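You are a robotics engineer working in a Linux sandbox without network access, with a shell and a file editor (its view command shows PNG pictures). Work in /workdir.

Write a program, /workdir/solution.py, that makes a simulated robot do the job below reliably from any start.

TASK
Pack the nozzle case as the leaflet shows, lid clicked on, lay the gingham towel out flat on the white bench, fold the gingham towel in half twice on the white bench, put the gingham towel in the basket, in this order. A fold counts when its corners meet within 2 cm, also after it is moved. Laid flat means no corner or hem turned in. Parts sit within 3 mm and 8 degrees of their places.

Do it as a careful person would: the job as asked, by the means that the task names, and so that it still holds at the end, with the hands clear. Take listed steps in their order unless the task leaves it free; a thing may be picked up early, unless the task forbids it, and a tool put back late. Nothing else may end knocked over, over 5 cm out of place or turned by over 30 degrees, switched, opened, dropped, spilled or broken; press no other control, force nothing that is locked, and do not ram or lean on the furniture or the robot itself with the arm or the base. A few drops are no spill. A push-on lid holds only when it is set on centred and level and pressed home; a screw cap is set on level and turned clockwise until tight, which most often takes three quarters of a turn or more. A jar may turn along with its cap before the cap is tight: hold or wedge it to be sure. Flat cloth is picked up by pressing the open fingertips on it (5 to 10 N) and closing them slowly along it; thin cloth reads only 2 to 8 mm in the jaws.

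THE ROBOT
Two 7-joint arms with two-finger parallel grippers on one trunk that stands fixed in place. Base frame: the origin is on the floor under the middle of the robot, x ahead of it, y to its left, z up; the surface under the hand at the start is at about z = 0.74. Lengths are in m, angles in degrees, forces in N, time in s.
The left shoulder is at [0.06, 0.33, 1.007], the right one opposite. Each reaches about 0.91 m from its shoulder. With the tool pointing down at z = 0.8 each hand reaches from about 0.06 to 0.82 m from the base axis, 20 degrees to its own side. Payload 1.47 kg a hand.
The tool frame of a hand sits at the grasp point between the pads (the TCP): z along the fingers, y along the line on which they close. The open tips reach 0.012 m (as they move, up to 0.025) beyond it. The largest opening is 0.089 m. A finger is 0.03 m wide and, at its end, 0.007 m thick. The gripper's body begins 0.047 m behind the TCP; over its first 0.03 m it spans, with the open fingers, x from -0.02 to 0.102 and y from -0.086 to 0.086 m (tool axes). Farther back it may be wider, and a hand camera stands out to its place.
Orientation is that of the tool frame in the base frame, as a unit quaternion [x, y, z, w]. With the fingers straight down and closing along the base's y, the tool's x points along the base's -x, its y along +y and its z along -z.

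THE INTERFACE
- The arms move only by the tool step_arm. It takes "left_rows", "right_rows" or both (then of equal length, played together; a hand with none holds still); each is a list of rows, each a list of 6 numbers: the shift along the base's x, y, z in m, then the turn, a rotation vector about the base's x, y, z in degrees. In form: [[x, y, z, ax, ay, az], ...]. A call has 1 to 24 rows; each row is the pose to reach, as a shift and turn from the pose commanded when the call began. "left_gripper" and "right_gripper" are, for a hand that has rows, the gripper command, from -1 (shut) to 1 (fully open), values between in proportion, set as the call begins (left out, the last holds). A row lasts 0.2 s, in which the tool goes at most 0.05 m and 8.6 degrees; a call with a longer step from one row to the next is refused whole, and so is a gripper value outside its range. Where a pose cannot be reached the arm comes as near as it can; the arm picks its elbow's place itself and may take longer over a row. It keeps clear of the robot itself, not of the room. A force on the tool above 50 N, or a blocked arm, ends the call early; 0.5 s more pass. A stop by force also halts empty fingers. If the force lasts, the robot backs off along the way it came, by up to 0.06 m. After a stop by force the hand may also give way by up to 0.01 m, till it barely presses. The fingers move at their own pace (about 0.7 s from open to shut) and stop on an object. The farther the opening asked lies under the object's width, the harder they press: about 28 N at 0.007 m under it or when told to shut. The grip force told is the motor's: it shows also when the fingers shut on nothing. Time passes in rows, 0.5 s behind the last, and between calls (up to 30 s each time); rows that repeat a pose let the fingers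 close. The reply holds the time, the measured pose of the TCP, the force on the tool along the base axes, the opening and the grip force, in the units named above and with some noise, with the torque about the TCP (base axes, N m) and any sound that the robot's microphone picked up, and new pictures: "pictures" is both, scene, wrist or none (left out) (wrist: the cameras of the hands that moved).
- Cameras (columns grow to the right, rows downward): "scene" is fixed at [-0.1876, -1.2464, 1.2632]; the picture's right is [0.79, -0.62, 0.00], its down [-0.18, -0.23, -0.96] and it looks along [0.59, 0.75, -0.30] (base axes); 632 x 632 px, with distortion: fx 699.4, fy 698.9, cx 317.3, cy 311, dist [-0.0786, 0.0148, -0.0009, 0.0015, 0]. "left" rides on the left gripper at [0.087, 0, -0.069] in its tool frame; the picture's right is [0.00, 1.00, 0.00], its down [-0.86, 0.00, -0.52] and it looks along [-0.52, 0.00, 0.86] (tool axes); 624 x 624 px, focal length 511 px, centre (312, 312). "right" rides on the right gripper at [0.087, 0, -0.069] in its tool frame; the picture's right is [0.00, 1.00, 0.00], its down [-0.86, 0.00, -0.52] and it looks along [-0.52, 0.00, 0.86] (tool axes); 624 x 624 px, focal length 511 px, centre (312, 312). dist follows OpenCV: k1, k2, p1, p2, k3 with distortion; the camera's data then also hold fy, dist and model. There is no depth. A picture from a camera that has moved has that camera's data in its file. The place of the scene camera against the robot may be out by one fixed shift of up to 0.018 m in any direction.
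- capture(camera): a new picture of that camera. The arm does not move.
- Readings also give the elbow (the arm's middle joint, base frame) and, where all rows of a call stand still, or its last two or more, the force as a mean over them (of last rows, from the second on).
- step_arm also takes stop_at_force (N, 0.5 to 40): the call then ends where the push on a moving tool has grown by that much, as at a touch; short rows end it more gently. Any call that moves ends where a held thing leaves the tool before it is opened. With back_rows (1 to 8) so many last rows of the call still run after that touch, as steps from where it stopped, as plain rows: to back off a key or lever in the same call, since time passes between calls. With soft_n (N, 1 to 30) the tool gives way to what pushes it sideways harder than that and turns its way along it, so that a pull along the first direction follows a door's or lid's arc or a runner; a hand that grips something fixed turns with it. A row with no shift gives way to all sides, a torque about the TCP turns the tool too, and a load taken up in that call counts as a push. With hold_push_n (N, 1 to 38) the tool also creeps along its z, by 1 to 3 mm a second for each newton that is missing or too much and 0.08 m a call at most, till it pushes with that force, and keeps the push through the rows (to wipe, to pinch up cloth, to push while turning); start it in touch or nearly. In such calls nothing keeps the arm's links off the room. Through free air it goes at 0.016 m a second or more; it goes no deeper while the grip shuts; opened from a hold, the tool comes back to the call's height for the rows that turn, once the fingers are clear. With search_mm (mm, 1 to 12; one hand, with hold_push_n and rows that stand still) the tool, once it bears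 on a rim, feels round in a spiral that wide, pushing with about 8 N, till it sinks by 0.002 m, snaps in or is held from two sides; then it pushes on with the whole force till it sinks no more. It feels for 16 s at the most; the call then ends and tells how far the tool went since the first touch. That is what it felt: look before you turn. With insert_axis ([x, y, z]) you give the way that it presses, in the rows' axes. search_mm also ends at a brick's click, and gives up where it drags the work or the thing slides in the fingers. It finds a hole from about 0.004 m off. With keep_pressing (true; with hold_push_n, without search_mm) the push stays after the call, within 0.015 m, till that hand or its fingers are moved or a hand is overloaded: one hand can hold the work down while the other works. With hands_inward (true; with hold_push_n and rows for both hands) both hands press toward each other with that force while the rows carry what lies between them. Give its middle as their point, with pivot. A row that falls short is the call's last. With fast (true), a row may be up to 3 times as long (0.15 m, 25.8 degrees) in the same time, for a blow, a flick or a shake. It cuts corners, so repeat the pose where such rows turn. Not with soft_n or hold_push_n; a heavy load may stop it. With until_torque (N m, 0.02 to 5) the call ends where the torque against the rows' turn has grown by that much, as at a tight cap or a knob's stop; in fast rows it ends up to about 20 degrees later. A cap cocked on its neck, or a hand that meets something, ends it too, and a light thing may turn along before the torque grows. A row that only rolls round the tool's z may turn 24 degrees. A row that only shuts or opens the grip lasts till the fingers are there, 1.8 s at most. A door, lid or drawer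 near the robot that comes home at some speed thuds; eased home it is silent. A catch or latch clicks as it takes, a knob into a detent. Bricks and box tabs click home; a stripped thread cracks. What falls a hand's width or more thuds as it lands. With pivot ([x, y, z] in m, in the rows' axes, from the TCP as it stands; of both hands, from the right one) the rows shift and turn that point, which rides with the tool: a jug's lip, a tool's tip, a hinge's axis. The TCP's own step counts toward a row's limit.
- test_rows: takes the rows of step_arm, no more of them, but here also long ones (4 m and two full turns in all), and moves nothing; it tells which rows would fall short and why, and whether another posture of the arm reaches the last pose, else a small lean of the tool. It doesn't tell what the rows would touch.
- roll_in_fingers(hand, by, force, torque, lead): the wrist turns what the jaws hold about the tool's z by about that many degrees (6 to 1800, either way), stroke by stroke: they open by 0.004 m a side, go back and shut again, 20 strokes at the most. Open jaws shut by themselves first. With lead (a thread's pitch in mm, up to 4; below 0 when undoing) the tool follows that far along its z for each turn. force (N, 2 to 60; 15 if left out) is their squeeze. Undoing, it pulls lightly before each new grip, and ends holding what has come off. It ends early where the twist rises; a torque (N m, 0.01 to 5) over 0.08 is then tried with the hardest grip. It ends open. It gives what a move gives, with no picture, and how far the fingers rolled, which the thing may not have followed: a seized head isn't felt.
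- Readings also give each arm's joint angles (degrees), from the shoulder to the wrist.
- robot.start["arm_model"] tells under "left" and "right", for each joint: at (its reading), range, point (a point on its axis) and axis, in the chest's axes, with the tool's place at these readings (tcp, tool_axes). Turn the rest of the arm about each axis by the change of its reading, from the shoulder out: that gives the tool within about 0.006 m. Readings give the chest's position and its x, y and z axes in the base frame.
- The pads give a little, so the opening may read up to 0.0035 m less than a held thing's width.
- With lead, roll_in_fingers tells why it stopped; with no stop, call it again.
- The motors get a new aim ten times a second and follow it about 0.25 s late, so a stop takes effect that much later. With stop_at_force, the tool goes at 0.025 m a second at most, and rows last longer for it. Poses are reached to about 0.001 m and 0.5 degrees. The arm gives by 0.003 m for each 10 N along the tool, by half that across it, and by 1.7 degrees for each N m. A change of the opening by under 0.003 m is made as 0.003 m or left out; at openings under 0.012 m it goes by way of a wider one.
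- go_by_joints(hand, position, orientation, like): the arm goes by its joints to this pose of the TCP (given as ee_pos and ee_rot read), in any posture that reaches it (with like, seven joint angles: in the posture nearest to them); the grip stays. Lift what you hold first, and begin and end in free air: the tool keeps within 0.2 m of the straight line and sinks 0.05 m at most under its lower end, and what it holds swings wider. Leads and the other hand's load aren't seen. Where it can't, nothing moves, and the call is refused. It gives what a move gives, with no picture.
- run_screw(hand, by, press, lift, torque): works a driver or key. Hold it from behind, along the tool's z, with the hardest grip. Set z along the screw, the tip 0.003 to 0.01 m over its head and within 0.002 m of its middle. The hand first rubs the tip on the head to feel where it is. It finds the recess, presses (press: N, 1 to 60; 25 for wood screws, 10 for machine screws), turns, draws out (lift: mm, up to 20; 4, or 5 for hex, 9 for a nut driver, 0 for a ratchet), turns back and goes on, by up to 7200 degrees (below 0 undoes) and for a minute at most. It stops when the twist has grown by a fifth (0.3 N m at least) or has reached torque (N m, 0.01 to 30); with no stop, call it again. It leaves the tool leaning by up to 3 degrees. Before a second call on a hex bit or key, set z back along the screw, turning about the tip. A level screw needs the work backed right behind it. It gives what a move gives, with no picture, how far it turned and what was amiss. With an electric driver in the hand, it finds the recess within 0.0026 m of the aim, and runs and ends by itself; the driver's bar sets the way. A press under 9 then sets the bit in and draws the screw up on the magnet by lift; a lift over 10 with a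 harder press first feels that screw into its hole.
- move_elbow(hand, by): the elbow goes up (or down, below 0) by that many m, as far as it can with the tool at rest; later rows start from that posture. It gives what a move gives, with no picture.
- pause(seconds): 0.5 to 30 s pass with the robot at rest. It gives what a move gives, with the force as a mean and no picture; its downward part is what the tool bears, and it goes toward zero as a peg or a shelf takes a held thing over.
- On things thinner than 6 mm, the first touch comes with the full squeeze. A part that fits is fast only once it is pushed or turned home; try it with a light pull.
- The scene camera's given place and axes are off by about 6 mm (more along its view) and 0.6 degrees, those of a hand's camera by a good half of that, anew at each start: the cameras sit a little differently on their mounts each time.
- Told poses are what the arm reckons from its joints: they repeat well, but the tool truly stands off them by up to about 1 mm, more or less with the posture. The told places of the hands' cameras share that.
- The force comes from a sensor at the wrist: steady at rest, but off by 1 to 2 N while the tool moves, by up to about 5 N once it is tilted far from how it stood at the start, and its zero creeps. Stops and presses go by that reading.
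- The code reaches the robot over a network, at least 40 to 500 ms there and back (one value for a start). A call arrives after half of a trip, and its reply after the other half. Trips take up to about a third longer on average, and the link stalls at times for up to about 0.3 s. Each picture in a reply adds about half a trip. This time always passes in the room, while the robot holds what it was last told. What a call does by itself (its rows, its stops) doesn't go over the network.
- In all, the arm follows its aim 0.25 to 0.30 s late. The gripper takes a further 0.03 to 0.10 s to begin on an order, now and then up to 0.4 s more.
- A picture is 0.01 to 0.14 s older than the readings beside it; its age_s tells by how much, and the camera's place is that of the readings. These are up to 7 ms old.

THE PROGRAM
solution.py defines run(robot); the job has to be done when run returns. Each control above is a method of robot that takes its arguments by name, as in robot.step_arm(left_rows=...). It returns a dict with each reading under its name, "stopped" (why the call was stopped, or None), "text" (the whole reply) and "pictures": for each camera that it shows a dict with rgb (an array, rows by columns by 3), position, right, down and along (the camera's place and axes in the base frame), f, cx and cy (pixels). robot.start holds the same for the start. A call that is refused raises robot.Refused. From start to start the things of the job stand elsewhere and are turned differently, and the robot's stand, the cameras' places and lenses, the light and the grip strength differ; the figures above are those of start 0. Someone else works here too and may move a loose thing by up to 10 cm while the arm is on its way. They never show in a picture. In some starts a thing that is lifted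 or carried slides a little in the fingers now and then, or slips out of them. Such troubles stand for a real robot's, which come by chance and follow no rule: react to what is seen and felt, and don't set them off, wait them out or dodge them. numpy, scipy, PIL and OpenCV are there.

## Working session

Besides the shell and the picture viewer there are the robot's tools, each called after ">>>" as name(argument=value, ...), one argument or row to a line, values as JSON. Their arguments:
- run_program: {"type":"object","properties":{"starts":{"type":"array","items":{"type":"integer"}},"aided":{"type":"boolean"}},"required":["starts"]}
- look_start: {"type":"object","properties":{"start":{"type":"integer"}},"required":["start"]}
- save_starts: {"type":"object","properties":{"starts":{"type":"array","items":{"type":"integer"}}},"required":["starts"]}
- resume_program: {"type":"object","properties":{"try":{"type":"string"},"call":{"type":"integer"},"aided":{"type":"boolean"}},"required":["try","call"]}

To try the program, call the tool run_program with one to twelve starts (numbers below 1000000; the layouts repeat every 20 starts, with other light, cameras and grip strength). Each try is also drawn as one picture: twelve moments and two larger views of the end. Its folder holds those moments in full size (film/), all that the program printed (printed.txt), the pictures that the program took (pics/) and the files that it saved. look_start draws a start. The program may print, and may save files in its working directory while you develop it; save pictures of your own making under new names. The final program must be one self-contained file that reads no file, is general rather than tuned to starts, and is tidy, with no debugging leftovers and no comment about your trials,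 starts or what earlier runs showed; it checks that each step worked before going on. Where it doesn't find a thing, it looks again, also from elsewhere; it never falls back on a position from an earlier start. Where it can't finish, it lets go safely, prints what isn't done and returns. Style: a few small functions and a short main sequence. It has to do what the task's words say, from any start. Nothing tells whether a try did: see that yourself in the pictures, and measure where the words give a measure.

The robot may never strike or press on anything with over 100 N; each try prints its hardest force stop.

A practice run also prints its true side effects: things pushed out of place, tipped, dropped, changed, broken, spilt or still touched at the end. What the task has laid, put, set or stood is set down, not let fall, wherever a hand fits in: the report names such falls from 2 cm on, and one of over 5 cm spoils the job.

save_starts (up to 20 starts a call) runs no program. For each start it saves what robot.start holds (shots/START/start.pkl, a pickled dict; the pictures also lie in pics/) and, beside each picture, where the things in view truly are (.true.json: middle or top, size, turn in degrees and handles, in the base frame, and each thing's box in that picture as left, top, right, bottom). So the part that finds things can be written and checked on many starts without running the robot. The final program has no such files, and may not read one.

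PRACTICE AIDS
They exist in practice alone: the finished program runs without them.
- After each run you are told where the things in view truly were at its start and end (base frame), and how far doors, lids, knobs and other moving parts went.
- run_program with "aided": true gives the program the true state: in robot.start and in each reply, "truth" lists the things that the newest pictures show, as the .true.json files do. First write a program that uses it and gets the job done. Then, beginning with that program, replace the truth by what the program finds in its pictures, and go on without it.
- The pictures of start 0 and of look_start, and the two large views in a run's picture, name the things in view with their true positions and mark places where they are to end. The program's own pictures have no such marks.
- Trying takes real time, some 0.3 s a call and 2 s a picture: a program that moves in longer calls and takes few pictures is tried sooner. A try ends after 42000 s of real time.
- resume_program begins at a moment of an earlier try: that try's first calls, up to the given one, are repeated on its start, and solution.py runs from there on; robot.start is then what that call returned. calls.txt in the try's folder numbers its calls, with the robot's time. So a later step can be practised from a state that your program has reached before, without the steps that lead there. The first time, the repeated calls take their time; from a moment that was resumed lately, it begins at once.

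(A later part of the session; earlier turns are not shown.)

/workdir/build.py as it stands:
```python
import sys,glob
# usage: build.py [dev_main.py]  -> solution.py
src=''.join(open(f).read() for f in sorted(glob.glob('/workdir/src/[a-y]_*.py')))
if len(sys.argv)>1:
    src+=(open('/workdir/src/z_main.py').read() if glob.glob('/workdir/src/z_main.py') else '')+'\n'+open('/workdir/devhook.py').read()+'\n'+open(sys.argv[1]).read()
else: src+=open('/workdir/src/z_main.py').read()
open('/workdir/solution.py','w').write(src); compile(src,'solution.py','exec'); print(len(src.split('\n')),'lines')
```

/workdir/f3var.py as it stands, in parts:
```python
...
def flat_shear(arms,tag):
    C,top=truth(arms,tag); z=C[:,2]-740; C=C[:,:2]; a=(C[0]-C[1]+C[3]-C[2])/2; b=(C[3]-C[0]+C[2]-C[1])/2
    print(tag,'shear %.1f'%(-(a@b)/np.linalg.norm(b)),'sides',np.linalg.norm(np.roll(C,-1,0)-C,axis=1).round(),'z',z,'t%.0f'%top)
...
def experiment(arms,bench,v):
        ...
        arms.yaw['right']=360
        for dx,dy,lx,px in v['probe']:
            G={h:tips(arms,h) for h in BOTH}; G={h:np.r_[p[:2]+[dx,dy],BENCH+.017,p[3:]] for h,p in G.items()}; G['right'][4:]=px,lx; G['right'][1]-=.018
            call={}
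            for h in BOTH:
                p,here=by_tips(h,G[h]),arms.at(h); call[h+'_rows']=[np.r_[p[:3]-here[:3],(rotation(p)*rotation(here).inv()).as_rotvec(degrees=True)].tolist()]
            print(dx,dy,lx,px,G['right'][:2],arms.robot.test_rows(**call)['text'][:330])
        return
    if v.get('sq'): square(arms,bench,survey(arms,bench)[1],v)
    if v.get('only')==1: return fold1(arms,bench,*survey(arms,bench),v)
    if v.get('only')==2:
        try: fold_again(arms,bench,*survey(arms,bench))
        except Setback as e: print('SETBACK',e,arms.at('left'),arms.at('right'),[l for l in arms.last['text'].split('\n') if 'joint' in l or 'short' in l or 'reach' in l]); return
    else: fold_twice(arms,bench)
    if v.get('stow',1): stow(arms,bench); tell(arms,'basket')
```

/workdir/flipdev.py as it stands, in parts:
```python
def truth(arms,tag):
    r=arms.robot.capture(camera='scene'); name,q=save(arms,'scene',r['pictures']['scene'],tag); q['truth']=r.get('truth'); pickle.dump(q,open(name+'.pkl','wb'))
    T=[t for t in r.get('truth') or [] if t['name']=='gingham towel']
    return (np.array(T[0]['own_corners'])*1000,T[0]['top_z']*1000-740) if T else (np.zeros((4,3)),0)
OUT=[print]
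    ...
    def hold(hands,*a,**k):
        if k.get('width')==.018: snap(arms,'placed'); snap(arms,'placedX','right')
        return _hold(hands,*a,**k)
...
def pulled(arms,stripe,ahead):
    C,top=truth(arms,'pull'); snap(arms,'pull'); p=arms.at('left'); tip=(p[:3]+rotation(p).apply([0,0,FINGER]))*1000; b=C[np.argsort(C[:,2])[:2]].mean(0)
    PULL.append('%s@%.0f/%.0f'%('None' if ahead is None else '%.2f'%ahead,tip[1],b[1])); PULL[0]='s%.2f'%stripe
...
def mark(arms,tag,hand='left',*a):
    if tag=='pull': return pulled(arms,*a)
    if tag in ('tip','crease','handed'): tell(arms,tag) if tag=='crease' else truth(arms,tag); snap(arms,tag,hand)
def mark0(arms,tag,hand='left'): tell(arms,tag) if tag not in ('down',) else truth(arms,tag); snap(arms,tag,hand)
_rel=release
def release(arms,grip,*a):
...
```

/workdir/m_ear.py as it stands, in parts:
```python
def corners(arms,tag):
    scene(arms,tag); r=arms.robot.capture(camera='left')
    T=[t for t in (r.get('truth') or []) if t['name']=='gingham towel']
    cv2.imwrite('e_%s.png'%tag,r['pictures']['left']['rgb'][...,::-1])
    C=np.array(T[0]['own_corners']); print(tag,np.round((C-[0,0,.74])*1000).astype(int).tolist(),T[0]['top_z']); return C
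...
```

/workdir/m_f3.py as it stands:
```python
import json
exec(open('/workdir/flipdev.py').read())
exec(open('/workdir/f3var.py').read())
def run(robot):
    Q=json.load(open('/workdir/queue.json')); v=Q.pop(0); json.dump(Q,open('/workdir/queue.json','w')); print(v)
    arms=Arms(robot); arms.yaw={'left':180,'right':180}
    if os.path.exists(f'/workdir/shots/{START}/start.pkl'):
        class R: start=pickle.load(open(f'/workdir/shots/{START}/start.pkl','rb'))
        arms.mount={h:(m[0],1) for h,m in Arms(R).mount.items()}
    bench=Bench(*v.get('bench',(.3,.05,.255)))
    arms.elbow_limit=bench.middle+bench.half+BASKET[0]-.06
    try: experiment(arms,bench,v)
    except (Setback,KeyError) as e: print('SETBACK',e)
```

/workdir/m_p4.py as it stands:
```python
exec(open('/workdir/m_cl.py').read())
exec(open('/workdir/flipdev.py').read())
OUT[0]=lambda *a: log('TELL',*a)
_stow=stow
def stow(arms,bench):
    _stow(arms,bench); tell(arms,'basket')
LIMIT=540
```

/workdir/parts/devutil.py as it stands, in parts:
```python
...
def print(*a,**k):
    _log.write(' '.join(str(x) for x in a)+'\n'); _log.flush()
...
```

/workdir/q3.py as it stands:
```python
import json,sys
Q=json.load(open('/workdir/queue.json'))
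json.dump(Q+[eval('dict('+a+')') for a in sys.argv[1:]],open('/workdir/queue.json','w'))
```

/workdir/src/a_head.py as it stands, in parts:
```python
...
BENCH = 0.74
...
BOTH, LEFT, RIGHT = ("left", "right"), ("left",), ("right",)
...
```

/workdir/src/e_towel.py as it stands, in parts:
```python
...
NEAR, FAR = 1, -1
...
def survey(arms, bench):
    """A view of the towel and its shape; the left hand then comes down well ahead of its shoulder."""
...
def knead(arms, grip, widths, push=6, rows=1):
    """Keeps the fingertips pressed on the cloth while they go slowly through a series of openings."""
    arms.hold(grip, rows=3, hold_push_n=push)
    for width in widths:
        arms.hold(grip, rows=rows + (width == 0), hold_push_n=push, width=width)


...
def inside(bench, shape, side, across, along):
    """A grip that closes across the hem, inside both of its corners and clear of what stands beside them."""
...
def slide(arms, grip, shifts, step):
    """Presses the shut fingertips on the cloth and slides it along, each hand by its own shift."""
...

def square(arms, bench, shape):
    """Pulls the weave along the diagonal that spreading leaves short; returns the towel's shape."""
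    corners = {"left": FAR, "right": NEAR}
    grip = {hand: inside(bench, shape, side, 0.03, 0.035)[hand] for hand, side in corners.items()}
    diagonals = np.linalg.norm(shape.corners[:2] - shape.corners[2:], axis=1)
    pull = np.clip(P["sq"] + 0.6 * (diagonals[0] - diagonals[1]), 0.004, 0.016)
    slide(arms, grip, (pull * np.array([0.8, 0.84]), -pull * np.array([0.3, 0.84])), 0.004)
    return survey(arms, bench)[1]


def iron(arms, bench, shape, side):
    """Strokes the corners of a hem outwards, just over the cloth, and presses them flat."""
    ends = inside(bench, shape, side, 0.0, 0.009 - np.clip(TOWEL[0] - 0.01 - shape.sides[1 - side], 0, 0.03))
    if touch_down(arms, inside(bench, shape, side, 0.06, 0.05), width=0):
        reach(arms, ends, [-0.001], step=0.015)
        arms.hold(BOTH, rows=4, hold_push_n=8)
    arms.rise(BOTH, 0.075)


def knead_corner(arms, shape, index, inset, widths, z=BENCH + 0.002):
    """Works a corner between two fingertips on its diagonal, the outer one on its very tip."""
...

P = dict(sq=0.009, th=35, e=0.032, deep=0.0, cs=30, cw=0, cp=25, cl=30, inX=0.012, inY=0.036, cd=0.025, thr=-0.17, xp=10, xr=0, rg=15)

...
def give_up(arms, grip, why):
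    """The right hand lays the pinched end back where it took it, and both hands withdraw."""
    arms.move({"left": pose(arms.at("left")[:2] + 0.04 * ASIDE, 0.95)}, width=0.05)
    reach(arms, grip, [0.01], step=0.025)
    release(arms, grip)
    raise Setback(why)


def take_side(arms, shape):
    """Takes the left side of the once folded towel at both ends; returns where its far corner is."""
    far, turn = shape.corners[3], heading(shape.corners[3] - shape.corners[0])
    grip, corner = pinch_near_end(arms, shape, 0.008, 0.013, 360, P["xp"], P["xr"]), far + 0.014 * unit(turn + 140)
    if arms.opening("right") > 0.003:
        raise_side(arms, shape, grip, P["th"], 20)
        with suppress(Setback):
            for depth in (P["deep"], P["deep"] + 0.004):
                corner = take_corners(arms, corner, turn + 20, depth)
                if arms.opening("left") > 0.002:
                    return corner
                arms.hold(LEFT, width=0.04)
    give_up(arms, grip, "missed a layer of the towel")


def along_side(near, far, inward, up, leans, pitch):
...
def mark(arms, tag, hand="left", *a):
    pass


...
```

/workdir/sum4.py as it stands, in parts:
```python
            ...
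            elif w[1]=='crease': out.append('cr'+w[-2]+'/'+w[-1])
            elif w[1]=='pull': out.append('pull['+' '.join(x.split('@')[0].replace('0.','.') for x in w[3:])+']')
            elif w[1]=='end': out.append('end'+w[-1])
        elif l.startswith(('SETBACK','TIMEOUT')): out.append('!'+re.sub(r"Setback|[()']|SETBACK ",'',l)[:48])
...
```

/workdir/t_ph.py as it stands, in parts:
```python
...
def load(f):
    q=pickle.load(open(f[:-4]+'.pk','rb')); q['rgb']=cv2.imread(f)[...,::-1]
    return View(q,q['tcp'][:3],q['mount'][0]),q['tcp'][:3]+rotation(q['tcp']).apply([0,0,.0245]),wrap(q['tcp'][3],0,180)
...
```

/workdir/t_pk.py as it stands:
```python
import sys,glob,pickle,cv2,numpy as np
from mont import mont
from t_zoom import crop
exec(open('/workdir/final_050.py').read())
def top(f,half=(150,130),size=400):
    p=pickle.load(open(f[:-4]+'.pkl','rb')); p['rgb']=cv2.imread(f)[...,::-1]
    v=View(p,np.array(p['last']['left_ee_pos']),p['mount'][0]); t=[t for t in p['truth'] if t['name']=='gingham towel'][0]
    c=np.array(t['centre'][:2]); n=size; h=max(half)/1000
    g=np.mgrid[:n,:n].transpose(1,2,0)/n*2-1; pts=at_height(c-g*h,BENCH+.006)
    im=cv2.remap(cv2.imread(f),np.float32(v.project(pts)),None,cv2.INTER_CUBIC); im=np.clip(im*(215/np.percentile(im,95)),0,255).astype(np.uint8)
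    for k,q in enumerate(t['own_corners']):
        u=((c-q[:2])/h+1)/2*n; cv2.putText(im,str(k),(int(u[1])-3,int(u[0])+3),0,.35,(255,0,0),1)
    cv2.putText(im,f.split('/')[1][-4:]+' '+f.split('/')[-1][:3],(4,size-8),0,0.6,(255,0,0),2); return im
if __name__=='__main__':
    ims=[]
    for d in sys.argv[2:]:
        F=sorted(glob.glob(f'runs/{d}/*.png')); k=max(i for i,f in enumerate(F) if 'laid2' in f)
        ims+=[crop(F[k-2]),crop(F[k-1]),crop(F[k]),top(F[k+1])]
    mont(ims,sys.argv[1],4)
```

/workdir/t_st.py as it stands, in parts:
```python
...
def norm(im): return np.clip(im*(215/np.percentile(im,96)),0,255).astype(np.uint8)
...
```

>>> resume_program(
  try="097_start1712",
  call=153,
  aided=true,
)

```text
start 1712: the program ran to its end; ended at 332 s after 25 calls; force stops 0; side effects: nz towel is still touched; picture: runs/109_start1712/film.png
truly, at the start (base frame, m): nozzle case middle [0.605, -0.347, 0.76], turned -91.0 degrees; large piping nozzle middle [0.521, -0.281, 0.764], turned -91.0 degrees; large piping nozzle middle [0.455, -0.323, 0.764], turned -91.0 degrees; large piping nozzle middle [0.52, -0.367, 0.764], turned -91.0 degrees; large piping nozzle middle [0.454, -0.409, 0.764], turned -91.0 degrees; small piping nozzle middle [0.456, -0.28, 0.759], turned -91.0 degrees; small piping nozzle middle [0.52, -0.324, 0.759], turned -91.0 degrees; small piping nozzle middle [0.455, -0.366, 0.759], turned -91.0 degrees; small piping nozzle middle [0.519, -0.41, 0.759], turned -91.0 degrees; nozzle case lid middle [0.69, -0.348, 0.769], turned -91.0 degrees; gingham towel middle [0.554, -0.027, 0.762], its own corners [[0.541, -0.002, 0.741], [0.623, -0.15, 0.745], [0.474, -0.132, 0.741], [0.517, 0.143, 0.761]],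 21% lying open; white bench top [0.696, -0.005, 0.74], turned -90.0 degrees; draining tray middle [0.565, -0.346, 0.744], turned -91.0 degrees; basket middle [0.534, 0.402, 0.762], turned -83.0 degrees
truly, at the end (base frame, m): nozzle case middle [0.605, -0.347, 0.76], turned -91.0 degrees; large piping nozzle middle [0.521, -0.281, 0.764], turned -91.0 degrees; large piping nozzle middle [0.455, -0.323, 0.764], turned -91.0 degrees; large piping nozzle middle [0.52, -0.367, 0.764], turned -91.0 degrees; large piping nozzle middle [0.454, -0.409, 0.764], turned -91.0 degrees; small piping nozzle middle [0.456, -0.28, 0.759], turned -91.0 degrees; small piping nozzle middle [0.52, -0.324, 0.759], turned -91.0 degrees; small piping nozzle middle [0.455, -0.366, 0.759], turned -91.0 degrees; small piping nozzle middle [0.519, -0.41, 0.759], turned -91.0 degrees; nozzle case lid middle [0.69, -0.348, 0.769], turned -91.0 degrees; gingham towel middle [0.516, 0.008, 0.756], its own corners [[0.611, -0.151, 0.745], [0.614, -0.15, 0.748], [0.634, 0.16, 0.763], [0.629, 0.164, 0.741]], 42% lying open; white bench top [0.696, -0.005, 0.74], turned -90.0 degrees; basket middle [0.534, 0.402, 0.762], turned -83.0 degrees; nozzle leaflet middle [0.863, -0.004, 0.873], turned -85.0 degrees; purple t-shirt middle [0.871, 0.435, 0.776], its own corners (two of the hem, then the upper outer ends) [[0.876, 0.356, 0.745], [0.869, 0.428, 0.745], [0.972, 0.481, 0.745], [0.794, 0.382, 0.745]], the middle of its top edge [0.898, 0.519, 0.749], 20% lying open; washing tub middle [0.882, 0.432, 0.782], turned -1.0 degrees
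{'bench': [0.343, 0.01, 0.255], 'xp': [0.008, 0.013, 360, 18, 0, [0.04, 0.028, 0.016, 0], [0]]}
SETBACK a pose was out of reach
```

```bash
cd /workdir && cat > t_k.py <<'E'
import cv2,glob,numpy as np,sys
from t_st import norm
rows=[]
for d in sys.argv[1:]:
    F=sorted(glob.glob(f'runs/{d}_*/w*_k.png'))[:6]
    ims=[cv2.resize(norm(cv2.imread(f)[260:500,192:432]),(200,200),interpolation=cv2.INTER_AREA) for f in F]; cv2.putText(ims[0],d,(3,14),0,.5,(255,0,0),1)
    rows.append(np.hstack(ims+[ims[0]*0]*(6-len(ims))))
cv2.imwrite('v/a.png',np.vstack(rows))
E
python3 t_k.py 106 107 108 109; tail -3 runs/109*/calls.txt; tail -3 runs/109*/log.txt | cut -c1-300
```

```text
176 329.7 s step_arm
177 329.9 s capture
178 331.8 s step_arm
    327.6 r[0.4115, 0.1485, 0.7648]y358 F[-0.6, 0.8, 15.2] o16.9 e[0.2, -0.16, 1.2] w0.016 {'hold_push_n': 18} 
    329.7 r[0.4115, 0.151, 0.7664]y359 F[-0.6, 2.8, 18.5] o3.2 e[0.2, -0.16, 1.2] w0.000 {'hold_push_n': 18} 
    331.8 r[0.4555, 0.0757, 0.8702]y378 F[-0.6, 0.2, -1.0] o3.2 e[0.17, -0.26, 1.27]   
```

View /workdir/v/a.png

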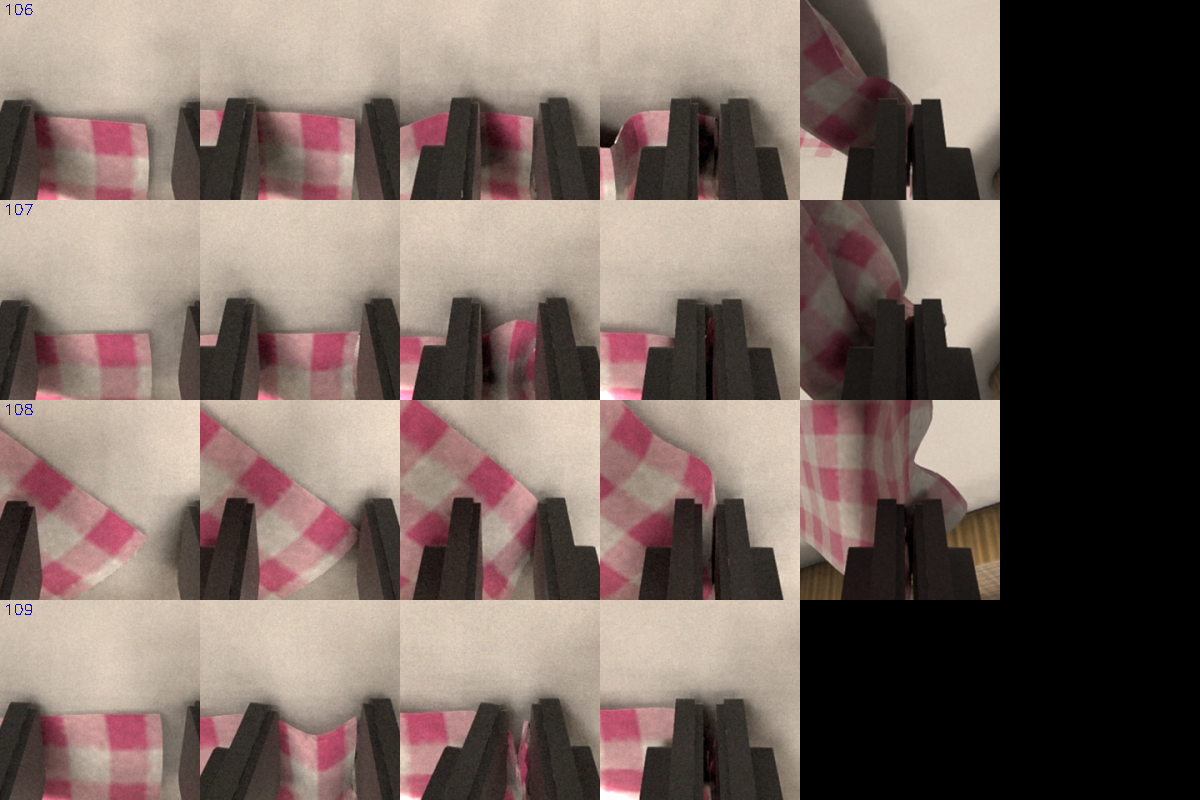

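```bash
cd /workdir && python3 - <<'E'
p='src/e_towel.py'; s=open(p).read()
a=s.index('def square('); b=s.index('def iron(')
s=s[:a]+'''def square(arms, bench, shape):
    """Pulls the weave along the diagonal that spreading leaves short, till that is the longer; returns the shape."""
    for _ in range(3):
        longer = np.diff(np.linalg.norm(shape.corners[:2] - shape.corners[2:], axis=1))[0]
        if longer > 0.011:
            break
        grip = {hand: inside(bench, shape, side, 0.03, 0.035)[hand] for hand, side in zip(BOTH, (FAR, NEAR))}
        pull = min(0.011 - 0.5 * longer, 0.016)
        slide(arms, grip, (pull * np.array([0.8, 0.84]), -pull * np.array([0.3, 0.84])), 0.004)
        shape = survey(arms, bench)[1]
        mark(arms, "square", "left", longer, np.diff(np.linalg.norm(shape.corners[:2] - shape.corners[2:], axis=1))[0])
    return shape


'''+s[b:]
open(p,'w').write(s)
s=open('flipdev.py').read()
s=s.replace("    if tag=='pull': return pulled(arms,*a)\n","""    if tag=='pull': return pulled(arms,*a)
    if tag=='square':
        C=truth(arms,'sq')[0][:,:2]; return OUT[0]('square %.0f>%.0f(%.0f)'%(a[0]*1000,a[1]*1000,np.diff(np.linalg.norm(C[:2]-C[2:],axis=1))[0]))
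""")
open('flipdev.py','w').write(s)
s=open('f3var.py').read()
s=s.replace("    if v.get('sq'): square(arms,bench,survey(arms,bench)[1],v)\n","    if v.get('sq'): knead_corner(arms,square(arms,bench,survey(arms,bench)[1]), 3, 0.024, (0.044, 0.034, 0.024, 0.044), BENCH + 0.012); flat_shear(arms,'flat')\n")
open('f3var.py','w').write(s)
E
python3 build.py m_f3.py; echo '[]' > queue.json; python3 q3.py "bench=(0.397,0.095,0.275),sq=1" "bench=(0.343,0.010,0.255),sq=1"; grep -n "square" m_log.py m_cl.py m_hooks.py | head
```

```text
1300 lines
m_log.py:19:after('fold_once',state=lambda *a:'fold1'); after('fold_again',state=lambda *a:'fold2'); after('centre'); after('square',state=lambda *a:'squared')
```

>>> resume_program(
  try="097_start1714",
  call=114,
  aided=true,
)

```text
start 1714: the program ran to its end; ended at 526 s after 133 calls; force stops 0; side effects: none; picture: runs/110_start1714/film.png
truly, at the start (base frame, m): nozzle case middle [0.651, -0.28, 0.76], turned -90.0 degrees; large piping nozzle middle [0.566, -0.216, 0.764], turned -90.0 degrees; large piping nozzle middle [0.501, -0.259, 0.764], turned -90.0 degrees; large piping nozzle middle [0.566, -0.302, 0.764], turned -90.0 degrees; large piping nozzle middle [0.501, -0.345, 0.764], turned -90.0 degrees; small piping nozzle middle [0.501, -0.216, 0.759], turned -90.0 degrees; small piping nozzle middle [0.566, -0.259, 0.759], turned -90.0 degrees; small piping nozzle middle [0.501, -0.302, 0.759], turned -90.0 degrees; small piping nozzle middle [0.566, -0.345, 0.759], turned -90.0 degrees; nozzle case lid middle [0.736, -0.28, 0.769], turned -90.0 degrees; gingham towel middle [0.604, 0.073, 0.762], its own corners [[0.591, 0.097, 0.741], [0.673, -0.05, 0.745], [0.524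, -0.032, 0.741], [0.567, 0.243, 0.761]], 21% lying open; white bench top [0.746, 0.095, 0.74], turned -90.0 degrees; basket top [0.591, 0.497, 0.745], turned -88.0 degrees; draining tray middle [0.611, -0.28, 0.744], turned -90.0 degrees
truly, at the end (base frame, m): nozzle case middle [0.651, -0.28, 0.76], turned -90.0 degrees; large piping nozzle middle [0.566, -0.216, 0.764], turned -90.0 degrees; large piping nozzle middle [0.501, -0.259, 0.764], turned -90.0 degrees; large piping nozzle middle [0.566, -0.302, 0.764], turned -90.0 degrees; large piping nozzle middle [0.501, -0.345, 0.764], turned -90.0 degrees; small piping nozzle middle [0.501, -0.216, 0.759], turned -90.0 degrees; small piping nozzle middle [0.566, -0.259, 0.759], turned -90.0 degrees; small piping nozzle middle [0.501, -0.302, 0.759], turned -90.0 degrees; small piping nozzle middle [0.566, -0.345, 0.759], turned -90.0 degrees; nozzle case lid middle [0.736, -0.28, 0.769], turned -90.0 degrees; gingham towel middle [0.582, 0.502, 0.749], its own corners [[0.692, 0.42, 0.756], [0.697, 0.439, 0.754], [0.684, 0.417, 0.75], [0.687, 0.417, 0.756]], 26% lying open; white bench top [0.746, 0.095, 0.74], turned -90.0 degrees; basket top [0.591, 0.498, 0.745], turned -88.0 degrees; draining tray middle [0.611, -0.28, 0.744], turned -90.0 degrees; basket middle [0.591, 0.498, 0.762], turned -88.0 degrees
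{'bench': [0.397, 0.095, 0.275], 'sq': 1}
square 7>18(10)
flat shear -8.3 sides [472. 314. 473. 313.] z [2. 4. 1. 5.] t9
once 316/316 y 156 158 -158 -158 x 4 3 -6 0 z 3 1 5 10 t16 o 88.7 88.7
shut -1,-4,11 -3,1,9 o 2.7 6.8
seen (-6,-1|) (4,1|0,2) (2,11|) (-4,-6|1,-1)
pull s0.28 -0.00@53/16
laid 19/21 y -1 10 -5 -5 x 2 6 -6 -2 z 12 12 4 13 t27 o 17.7 17.7
crease 19/20 y -1 8 -2 -4 x 2 8 -8 -3 z 12 12 4 13 t108 o 3.1 2.0
end o 3.1
basket 26/26 y -3 16 -6 -6 x 2 7 -6 -3 z 16 14 10 16 t26 o 88.7 27.9
```

>>> resume_program(
  try="097_start1712",
  call=125,
  aided=true,
)

```text
start 1712: the program ran to its end; ended at 586 s after 216 calls; force stops 0; side effects: none; picture: runs/111_start1712/film.png
truly, at the start (base frame, m): nozzle case middle [0.605, -0.347, 0.76], turned -91.0 degrees; large piping nozzle middle [0.521, -0.281, 0.764], turned -91.0 degrees; large piping nozzle middle [0.455, -0.323, 0.764], turned -91.0 degrees; large piping nozzle middle [0.52, -0.367, 0.764], turned -91.0 degrees; large piping nozzle middle [0.454, -0.409, 0.764], turned -91.0 degrees; small piping nozzle middle [0.456, -0.28, 0.759], turned -91.0 degrees; small piping nozzle middle [0.52, -0.324, 0.759], turned -91.0 degrees; small piping nozzle middle [0.455, -0.366, 0.759], turned -91.0 degrees; small piping nozzle middle [0.519, -0.41, 0.759], turned -91.0 degrees; nozzle case lid middle [0.69, -0.348, 0.769], turned -91.0 degrees; gingham towel middle [0.554, -0.027, 0.762], its own corners [[0.541, -0.002, 0.741], [0.623, -0.15, 0.745], [0.474, -0.132, 0.741], [0.517, 0.143, 0.761]], 21% lying open; white bench top [0.696, -0.005, 0.74], turned -90.0 degrees; draining tray middle [0.565, -0.346, 0.744], turned -91.0 degrees; basket middle [0.534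, 0.402, 0.762], turned -83.0 degrees
truly, at the end (base frame, m): nozzle case middle [0.605, -0.347, 0.76], turned -91.0 degrees; large piping nozzle middle [0.521, -0.281, 0.764], turned -91.0 degrees; large piping nozzle middle [0.455, -0.323, 0.764], turned -91.0 degrees; large piping nozzle middle [0.52, -0.367, 0.764], turned -91.0 degrees; large piping nozzle middle [0.454, -0.409, 0.764], turned -91.0 degrees; small piping nozzle middle [0.456, -0.28, 0.759], turned -91.0 degrees; small piping nozzle middle [0.52, -0.324, 0.759], turned -91.0 degrees; small piping nozzle middle [0.455, -0.366, 0.759], turned -91.0 degrees; small piping nozzle middle [0.519, -0.41, 0.759], turned -91.0 degrees; nozzle case lid middle [0.69, -0.348, 0.769], turned -91.0 degrees; gingham towel middle [0.516, 0.402, 0.749], its own corners [[0.632, 0.336, 0.758], [0.636, 0.346, 0.758], [0.634, 0.341, 0.747], [0.631, 0.334, 0.754]], 26% lying open; white bench top [0.696, -0.005, 0.74], turned -90.0 degrees; basket top [0.534, 0.402, 0.745], turned -83.0 degrees; draining tray middle [0.565, -0.346, 0.744], turned -91.0 degrees; basket middle [0.534, 0.402, 0.762], turned -83.0 degrees; nozzle leaflet middle [0.863, -0.004, 0.873], turned -85.0 degrees
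{'bench': [0.343, 0.01, 0.255], 'sq': 1}
square 6>18(12)
flat shear -10.2 sides [465. 313. 472. 313.] z [1. 7. 1. 5.] t10
once 319/319 y 152 161 -154 -158 x 11 9 -13 -6 z 2 1 1 3 t14 o 88.9 88.9
seen (-3,1|) (11,3|-2,5) (-8,16|1,4)
pull 
once 319/319 y 154 161 -157 -158 x 0 1 -3 3 z 3 1 1 3 t14 o 88.6 88.9
shut 1,-4,3 -2,-1,1 o 4.0 7.2
seen (-7,1|) (17,-2|-1,4) (-12,10|) (-1,-7|2,1)
pull s0.24 0.05@40/18
laid 25/25 y -2 14 -3 -8 x -1 9 -6 -2 z 16 12 2 8 t28 o 17.6 18.0
crease 24/25 y -3 9 1 -7 x -3 13 -5 -5 z 14 13 2 7 t110 o 3.6 2.5
end o 4.0
basket 13/14 y -3 7 2 -5 x -1 3 1 -2 z 18 18 7 14 t23 o 88.9 28.4
```

```bash
cd /workdir
python3 - <<'E'
import glob,pickle,numpy as np
for d in sorted(glob.glob('runs/097_*')+glob.glob('runs/10[45]_*')+glob.glob('runs/11[01]_*')):
    F=sorted(glob.glob(d+'/w*_placed.pk'))
    if not F: continue
    L=pickle.load(open(F[-1],'rb'))['tcp']; R=pickle.load(open(sorted(glob.glob(d+'/w*_placedX.pk'))[-1],'rb'))['tcp']
    S=pickle.load(open(sorted(glob.glob(d+'/w*_shut.pk'))[-1],'rb'))['tcp']
    print(d[5:],'Y',(L[:3]*1000).round(),L[3:].round(),'X',(R[:3]*1000).round(),R[3:].round(),'shut',(S[:3]*1000).round(),S[3:].round())
E
python3 t_st.py 110,111,097_start1702,097_start1706 shut,placed,placedX none 0; python3 - <<'E'
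import cv2; im=cv2.imread('/workdir/v/a.png'); print(im.shape)
E
```

```text
097_start1700 Y [520.  33. 773.] [176. -20. -45.] X [326.  38. 777.] [355.  20.  30.] shut [532. 200. 770.] [201.  -0.  30.]
097_start1701 Y [546.  40. 776.] [176. -20. -45.] X [346.  44. 778.] [356.  20.  30.] shut [555. 187. 771.] [200.  -0.  30.]
097_start1702 Y [538.  13. 773.] [172. -20. -45.] X [340.  30. 777.] [352.  20.  30.] shut [554. 142. 770.] [199.   0.  30.]
097_start1703 Y [513.   9. 773.] [173. -20. -45.] X [317.  21. 777.] [353.  20.  30.] shut [530. 148. 769.] [199.  -0.  30.]
097_start1704 Y [508. -50. 775.] [171. -20. -45.] X [314. -30. 777.] [351.  20.  30.] shut [530.  94. 769.] [199.  -0.  30.]
097_start1706 Y [517.  36. 773.] [174. -20. -45.] X [321.  47. 777.] [354.  20.  30.] shut [534. 235. 771.] [200.  -0.  30.]
097_start1707 Y [524.  33. 773.] [174. -20. -45.] X [329.  41. 777.] [354.  20.  30.] shut [533. 200. 771.] [201.  -0.  30.]
097_start1710 Y [534.  30. 774.] [172. -20. -45.] X [343.  48. 777.] [352.  20.  30.] shut [550. 198. 769.] [200.  -0.  30.]
097_start1712 Y [535.  21. 773.] [173. -20. -45.] X [347.  33. 777.] [353.  20.  30.] shut [569. 183. 770.] [202.  -0.  30.]
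097_start1714 Y [622.  11. 774.] [172. -20. -45.] X [443.  41. 778.] [352.  20.  30.] shut [647. 212. 771.] [202.  -0.  30.]
097_start1718 Y [482.  38. 774.] [173. -20. -45.] X [286.  49. 777.] [354.  20.  30.] shut [488. 194. 770.] [198.   0.  30.]
104_start1714 Y [636.  38. 773.] [173. -20. -45.] X [437.  50. 777.] [353.  20.  30.] shut [649. 198. 769.] [199.   0.  30.]
105_start1712 Y [577.  33. 772.] [173. -20. -45.] X [385.  37. 777.] [353.  20.  30.] shut [594. 167. 770.] [200.   1.  30.]
110_start1714 Y [639.  37. 775.] [171. -20. -45.] X [440.  50. 777.] [351.  20.  30.] shut [652. 200. 770.] [199.  -0.  30.]
111_start1712 Y [571.  23. 773.] [177. -20. -45.] X [387.  14. 777.] [357.  20.  30.] shut [584. 183. 769.] [205.  -0.  30.]
(440, 1320, 3)
```

View /workdir/v/a.png

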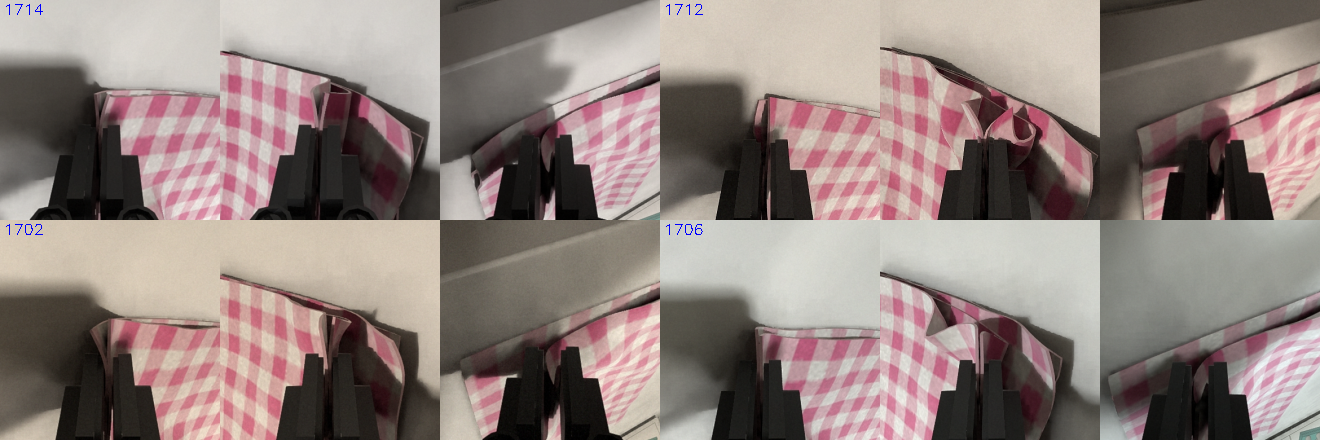

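```bash
cd /workdir && python3 - <<'E'
p='src/e_towel.py'; s=open(p).read()
s=s.replace("inY=0.036","inY=0.024").replace("thr=-0.17","thr=-0.12").replace("if longer > 0.011:","if longer > 0.009:")
s=s.replace('''                arms.hold(LEFT, width=0.04)
    give_up(arms, grip, "missed a layer of the towel")''','''                arms.hold(LEFT, width=0.04)
    else:
        knead(arms, grip, (0.016, 0.028, 0.04), 8)
    give_up(arms, grip, "missed a layer of the towel")''')
open(p,'w').write(s)
s=open('sum4.py').read()
s=s.replace("            elif w[1]=='end'","            elif w[1]=='square': out.append('sq'+w[2])\n            elif w[1]=='end'")
s=s.replace("x.split('@')[0].replace('0.','.') for x in w[3:]","x.split('@')[0].replace('0.','.')+'@%d'%eval(x.split('@')[1].replace('/','-')) for x in w[3:]")
open('sum4.py','w').write(s)
E
sed -i 's/LIMIT=540/LIMIT=640/' m_p4.py; python3 build.py m_p4.py; python3 sum4.py 097 | grep -o "pull\[[^]]*\] LAID [^x]*"
```

```text
1296 lines
pull[.08@28] LAID 9/11 y-2,5,0,-3 
pull[.36@27] LAID 9/10 y-5,-4,4,4 
pull[-.07@23] LAID 10/14 y-2,3,4,-6 
pull[-.00@30] LAID 10/14 y-2,6,0,-2 
pull[-.07@28] LAID 14/16 y-4,9,-2,-3 
pull[-.04@28] LAID 11/11 y-4,4,1,-2 
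pull[-.02@27] LAID 9/10 y-2,5,1,-4 
pull[-.07@30] LAID 14/19 y-1,7,-2,-5 
pull[.01@26] LAID 11/25 y-4,1,-2,5 
pull[-.35@19 -.31@16 -.30@13 -.25@8 -.14@4] LAID 51/51 y-1,19,-29,12 
pull[.32@28] LAID 8/8 y-4,4,1,-2 
```

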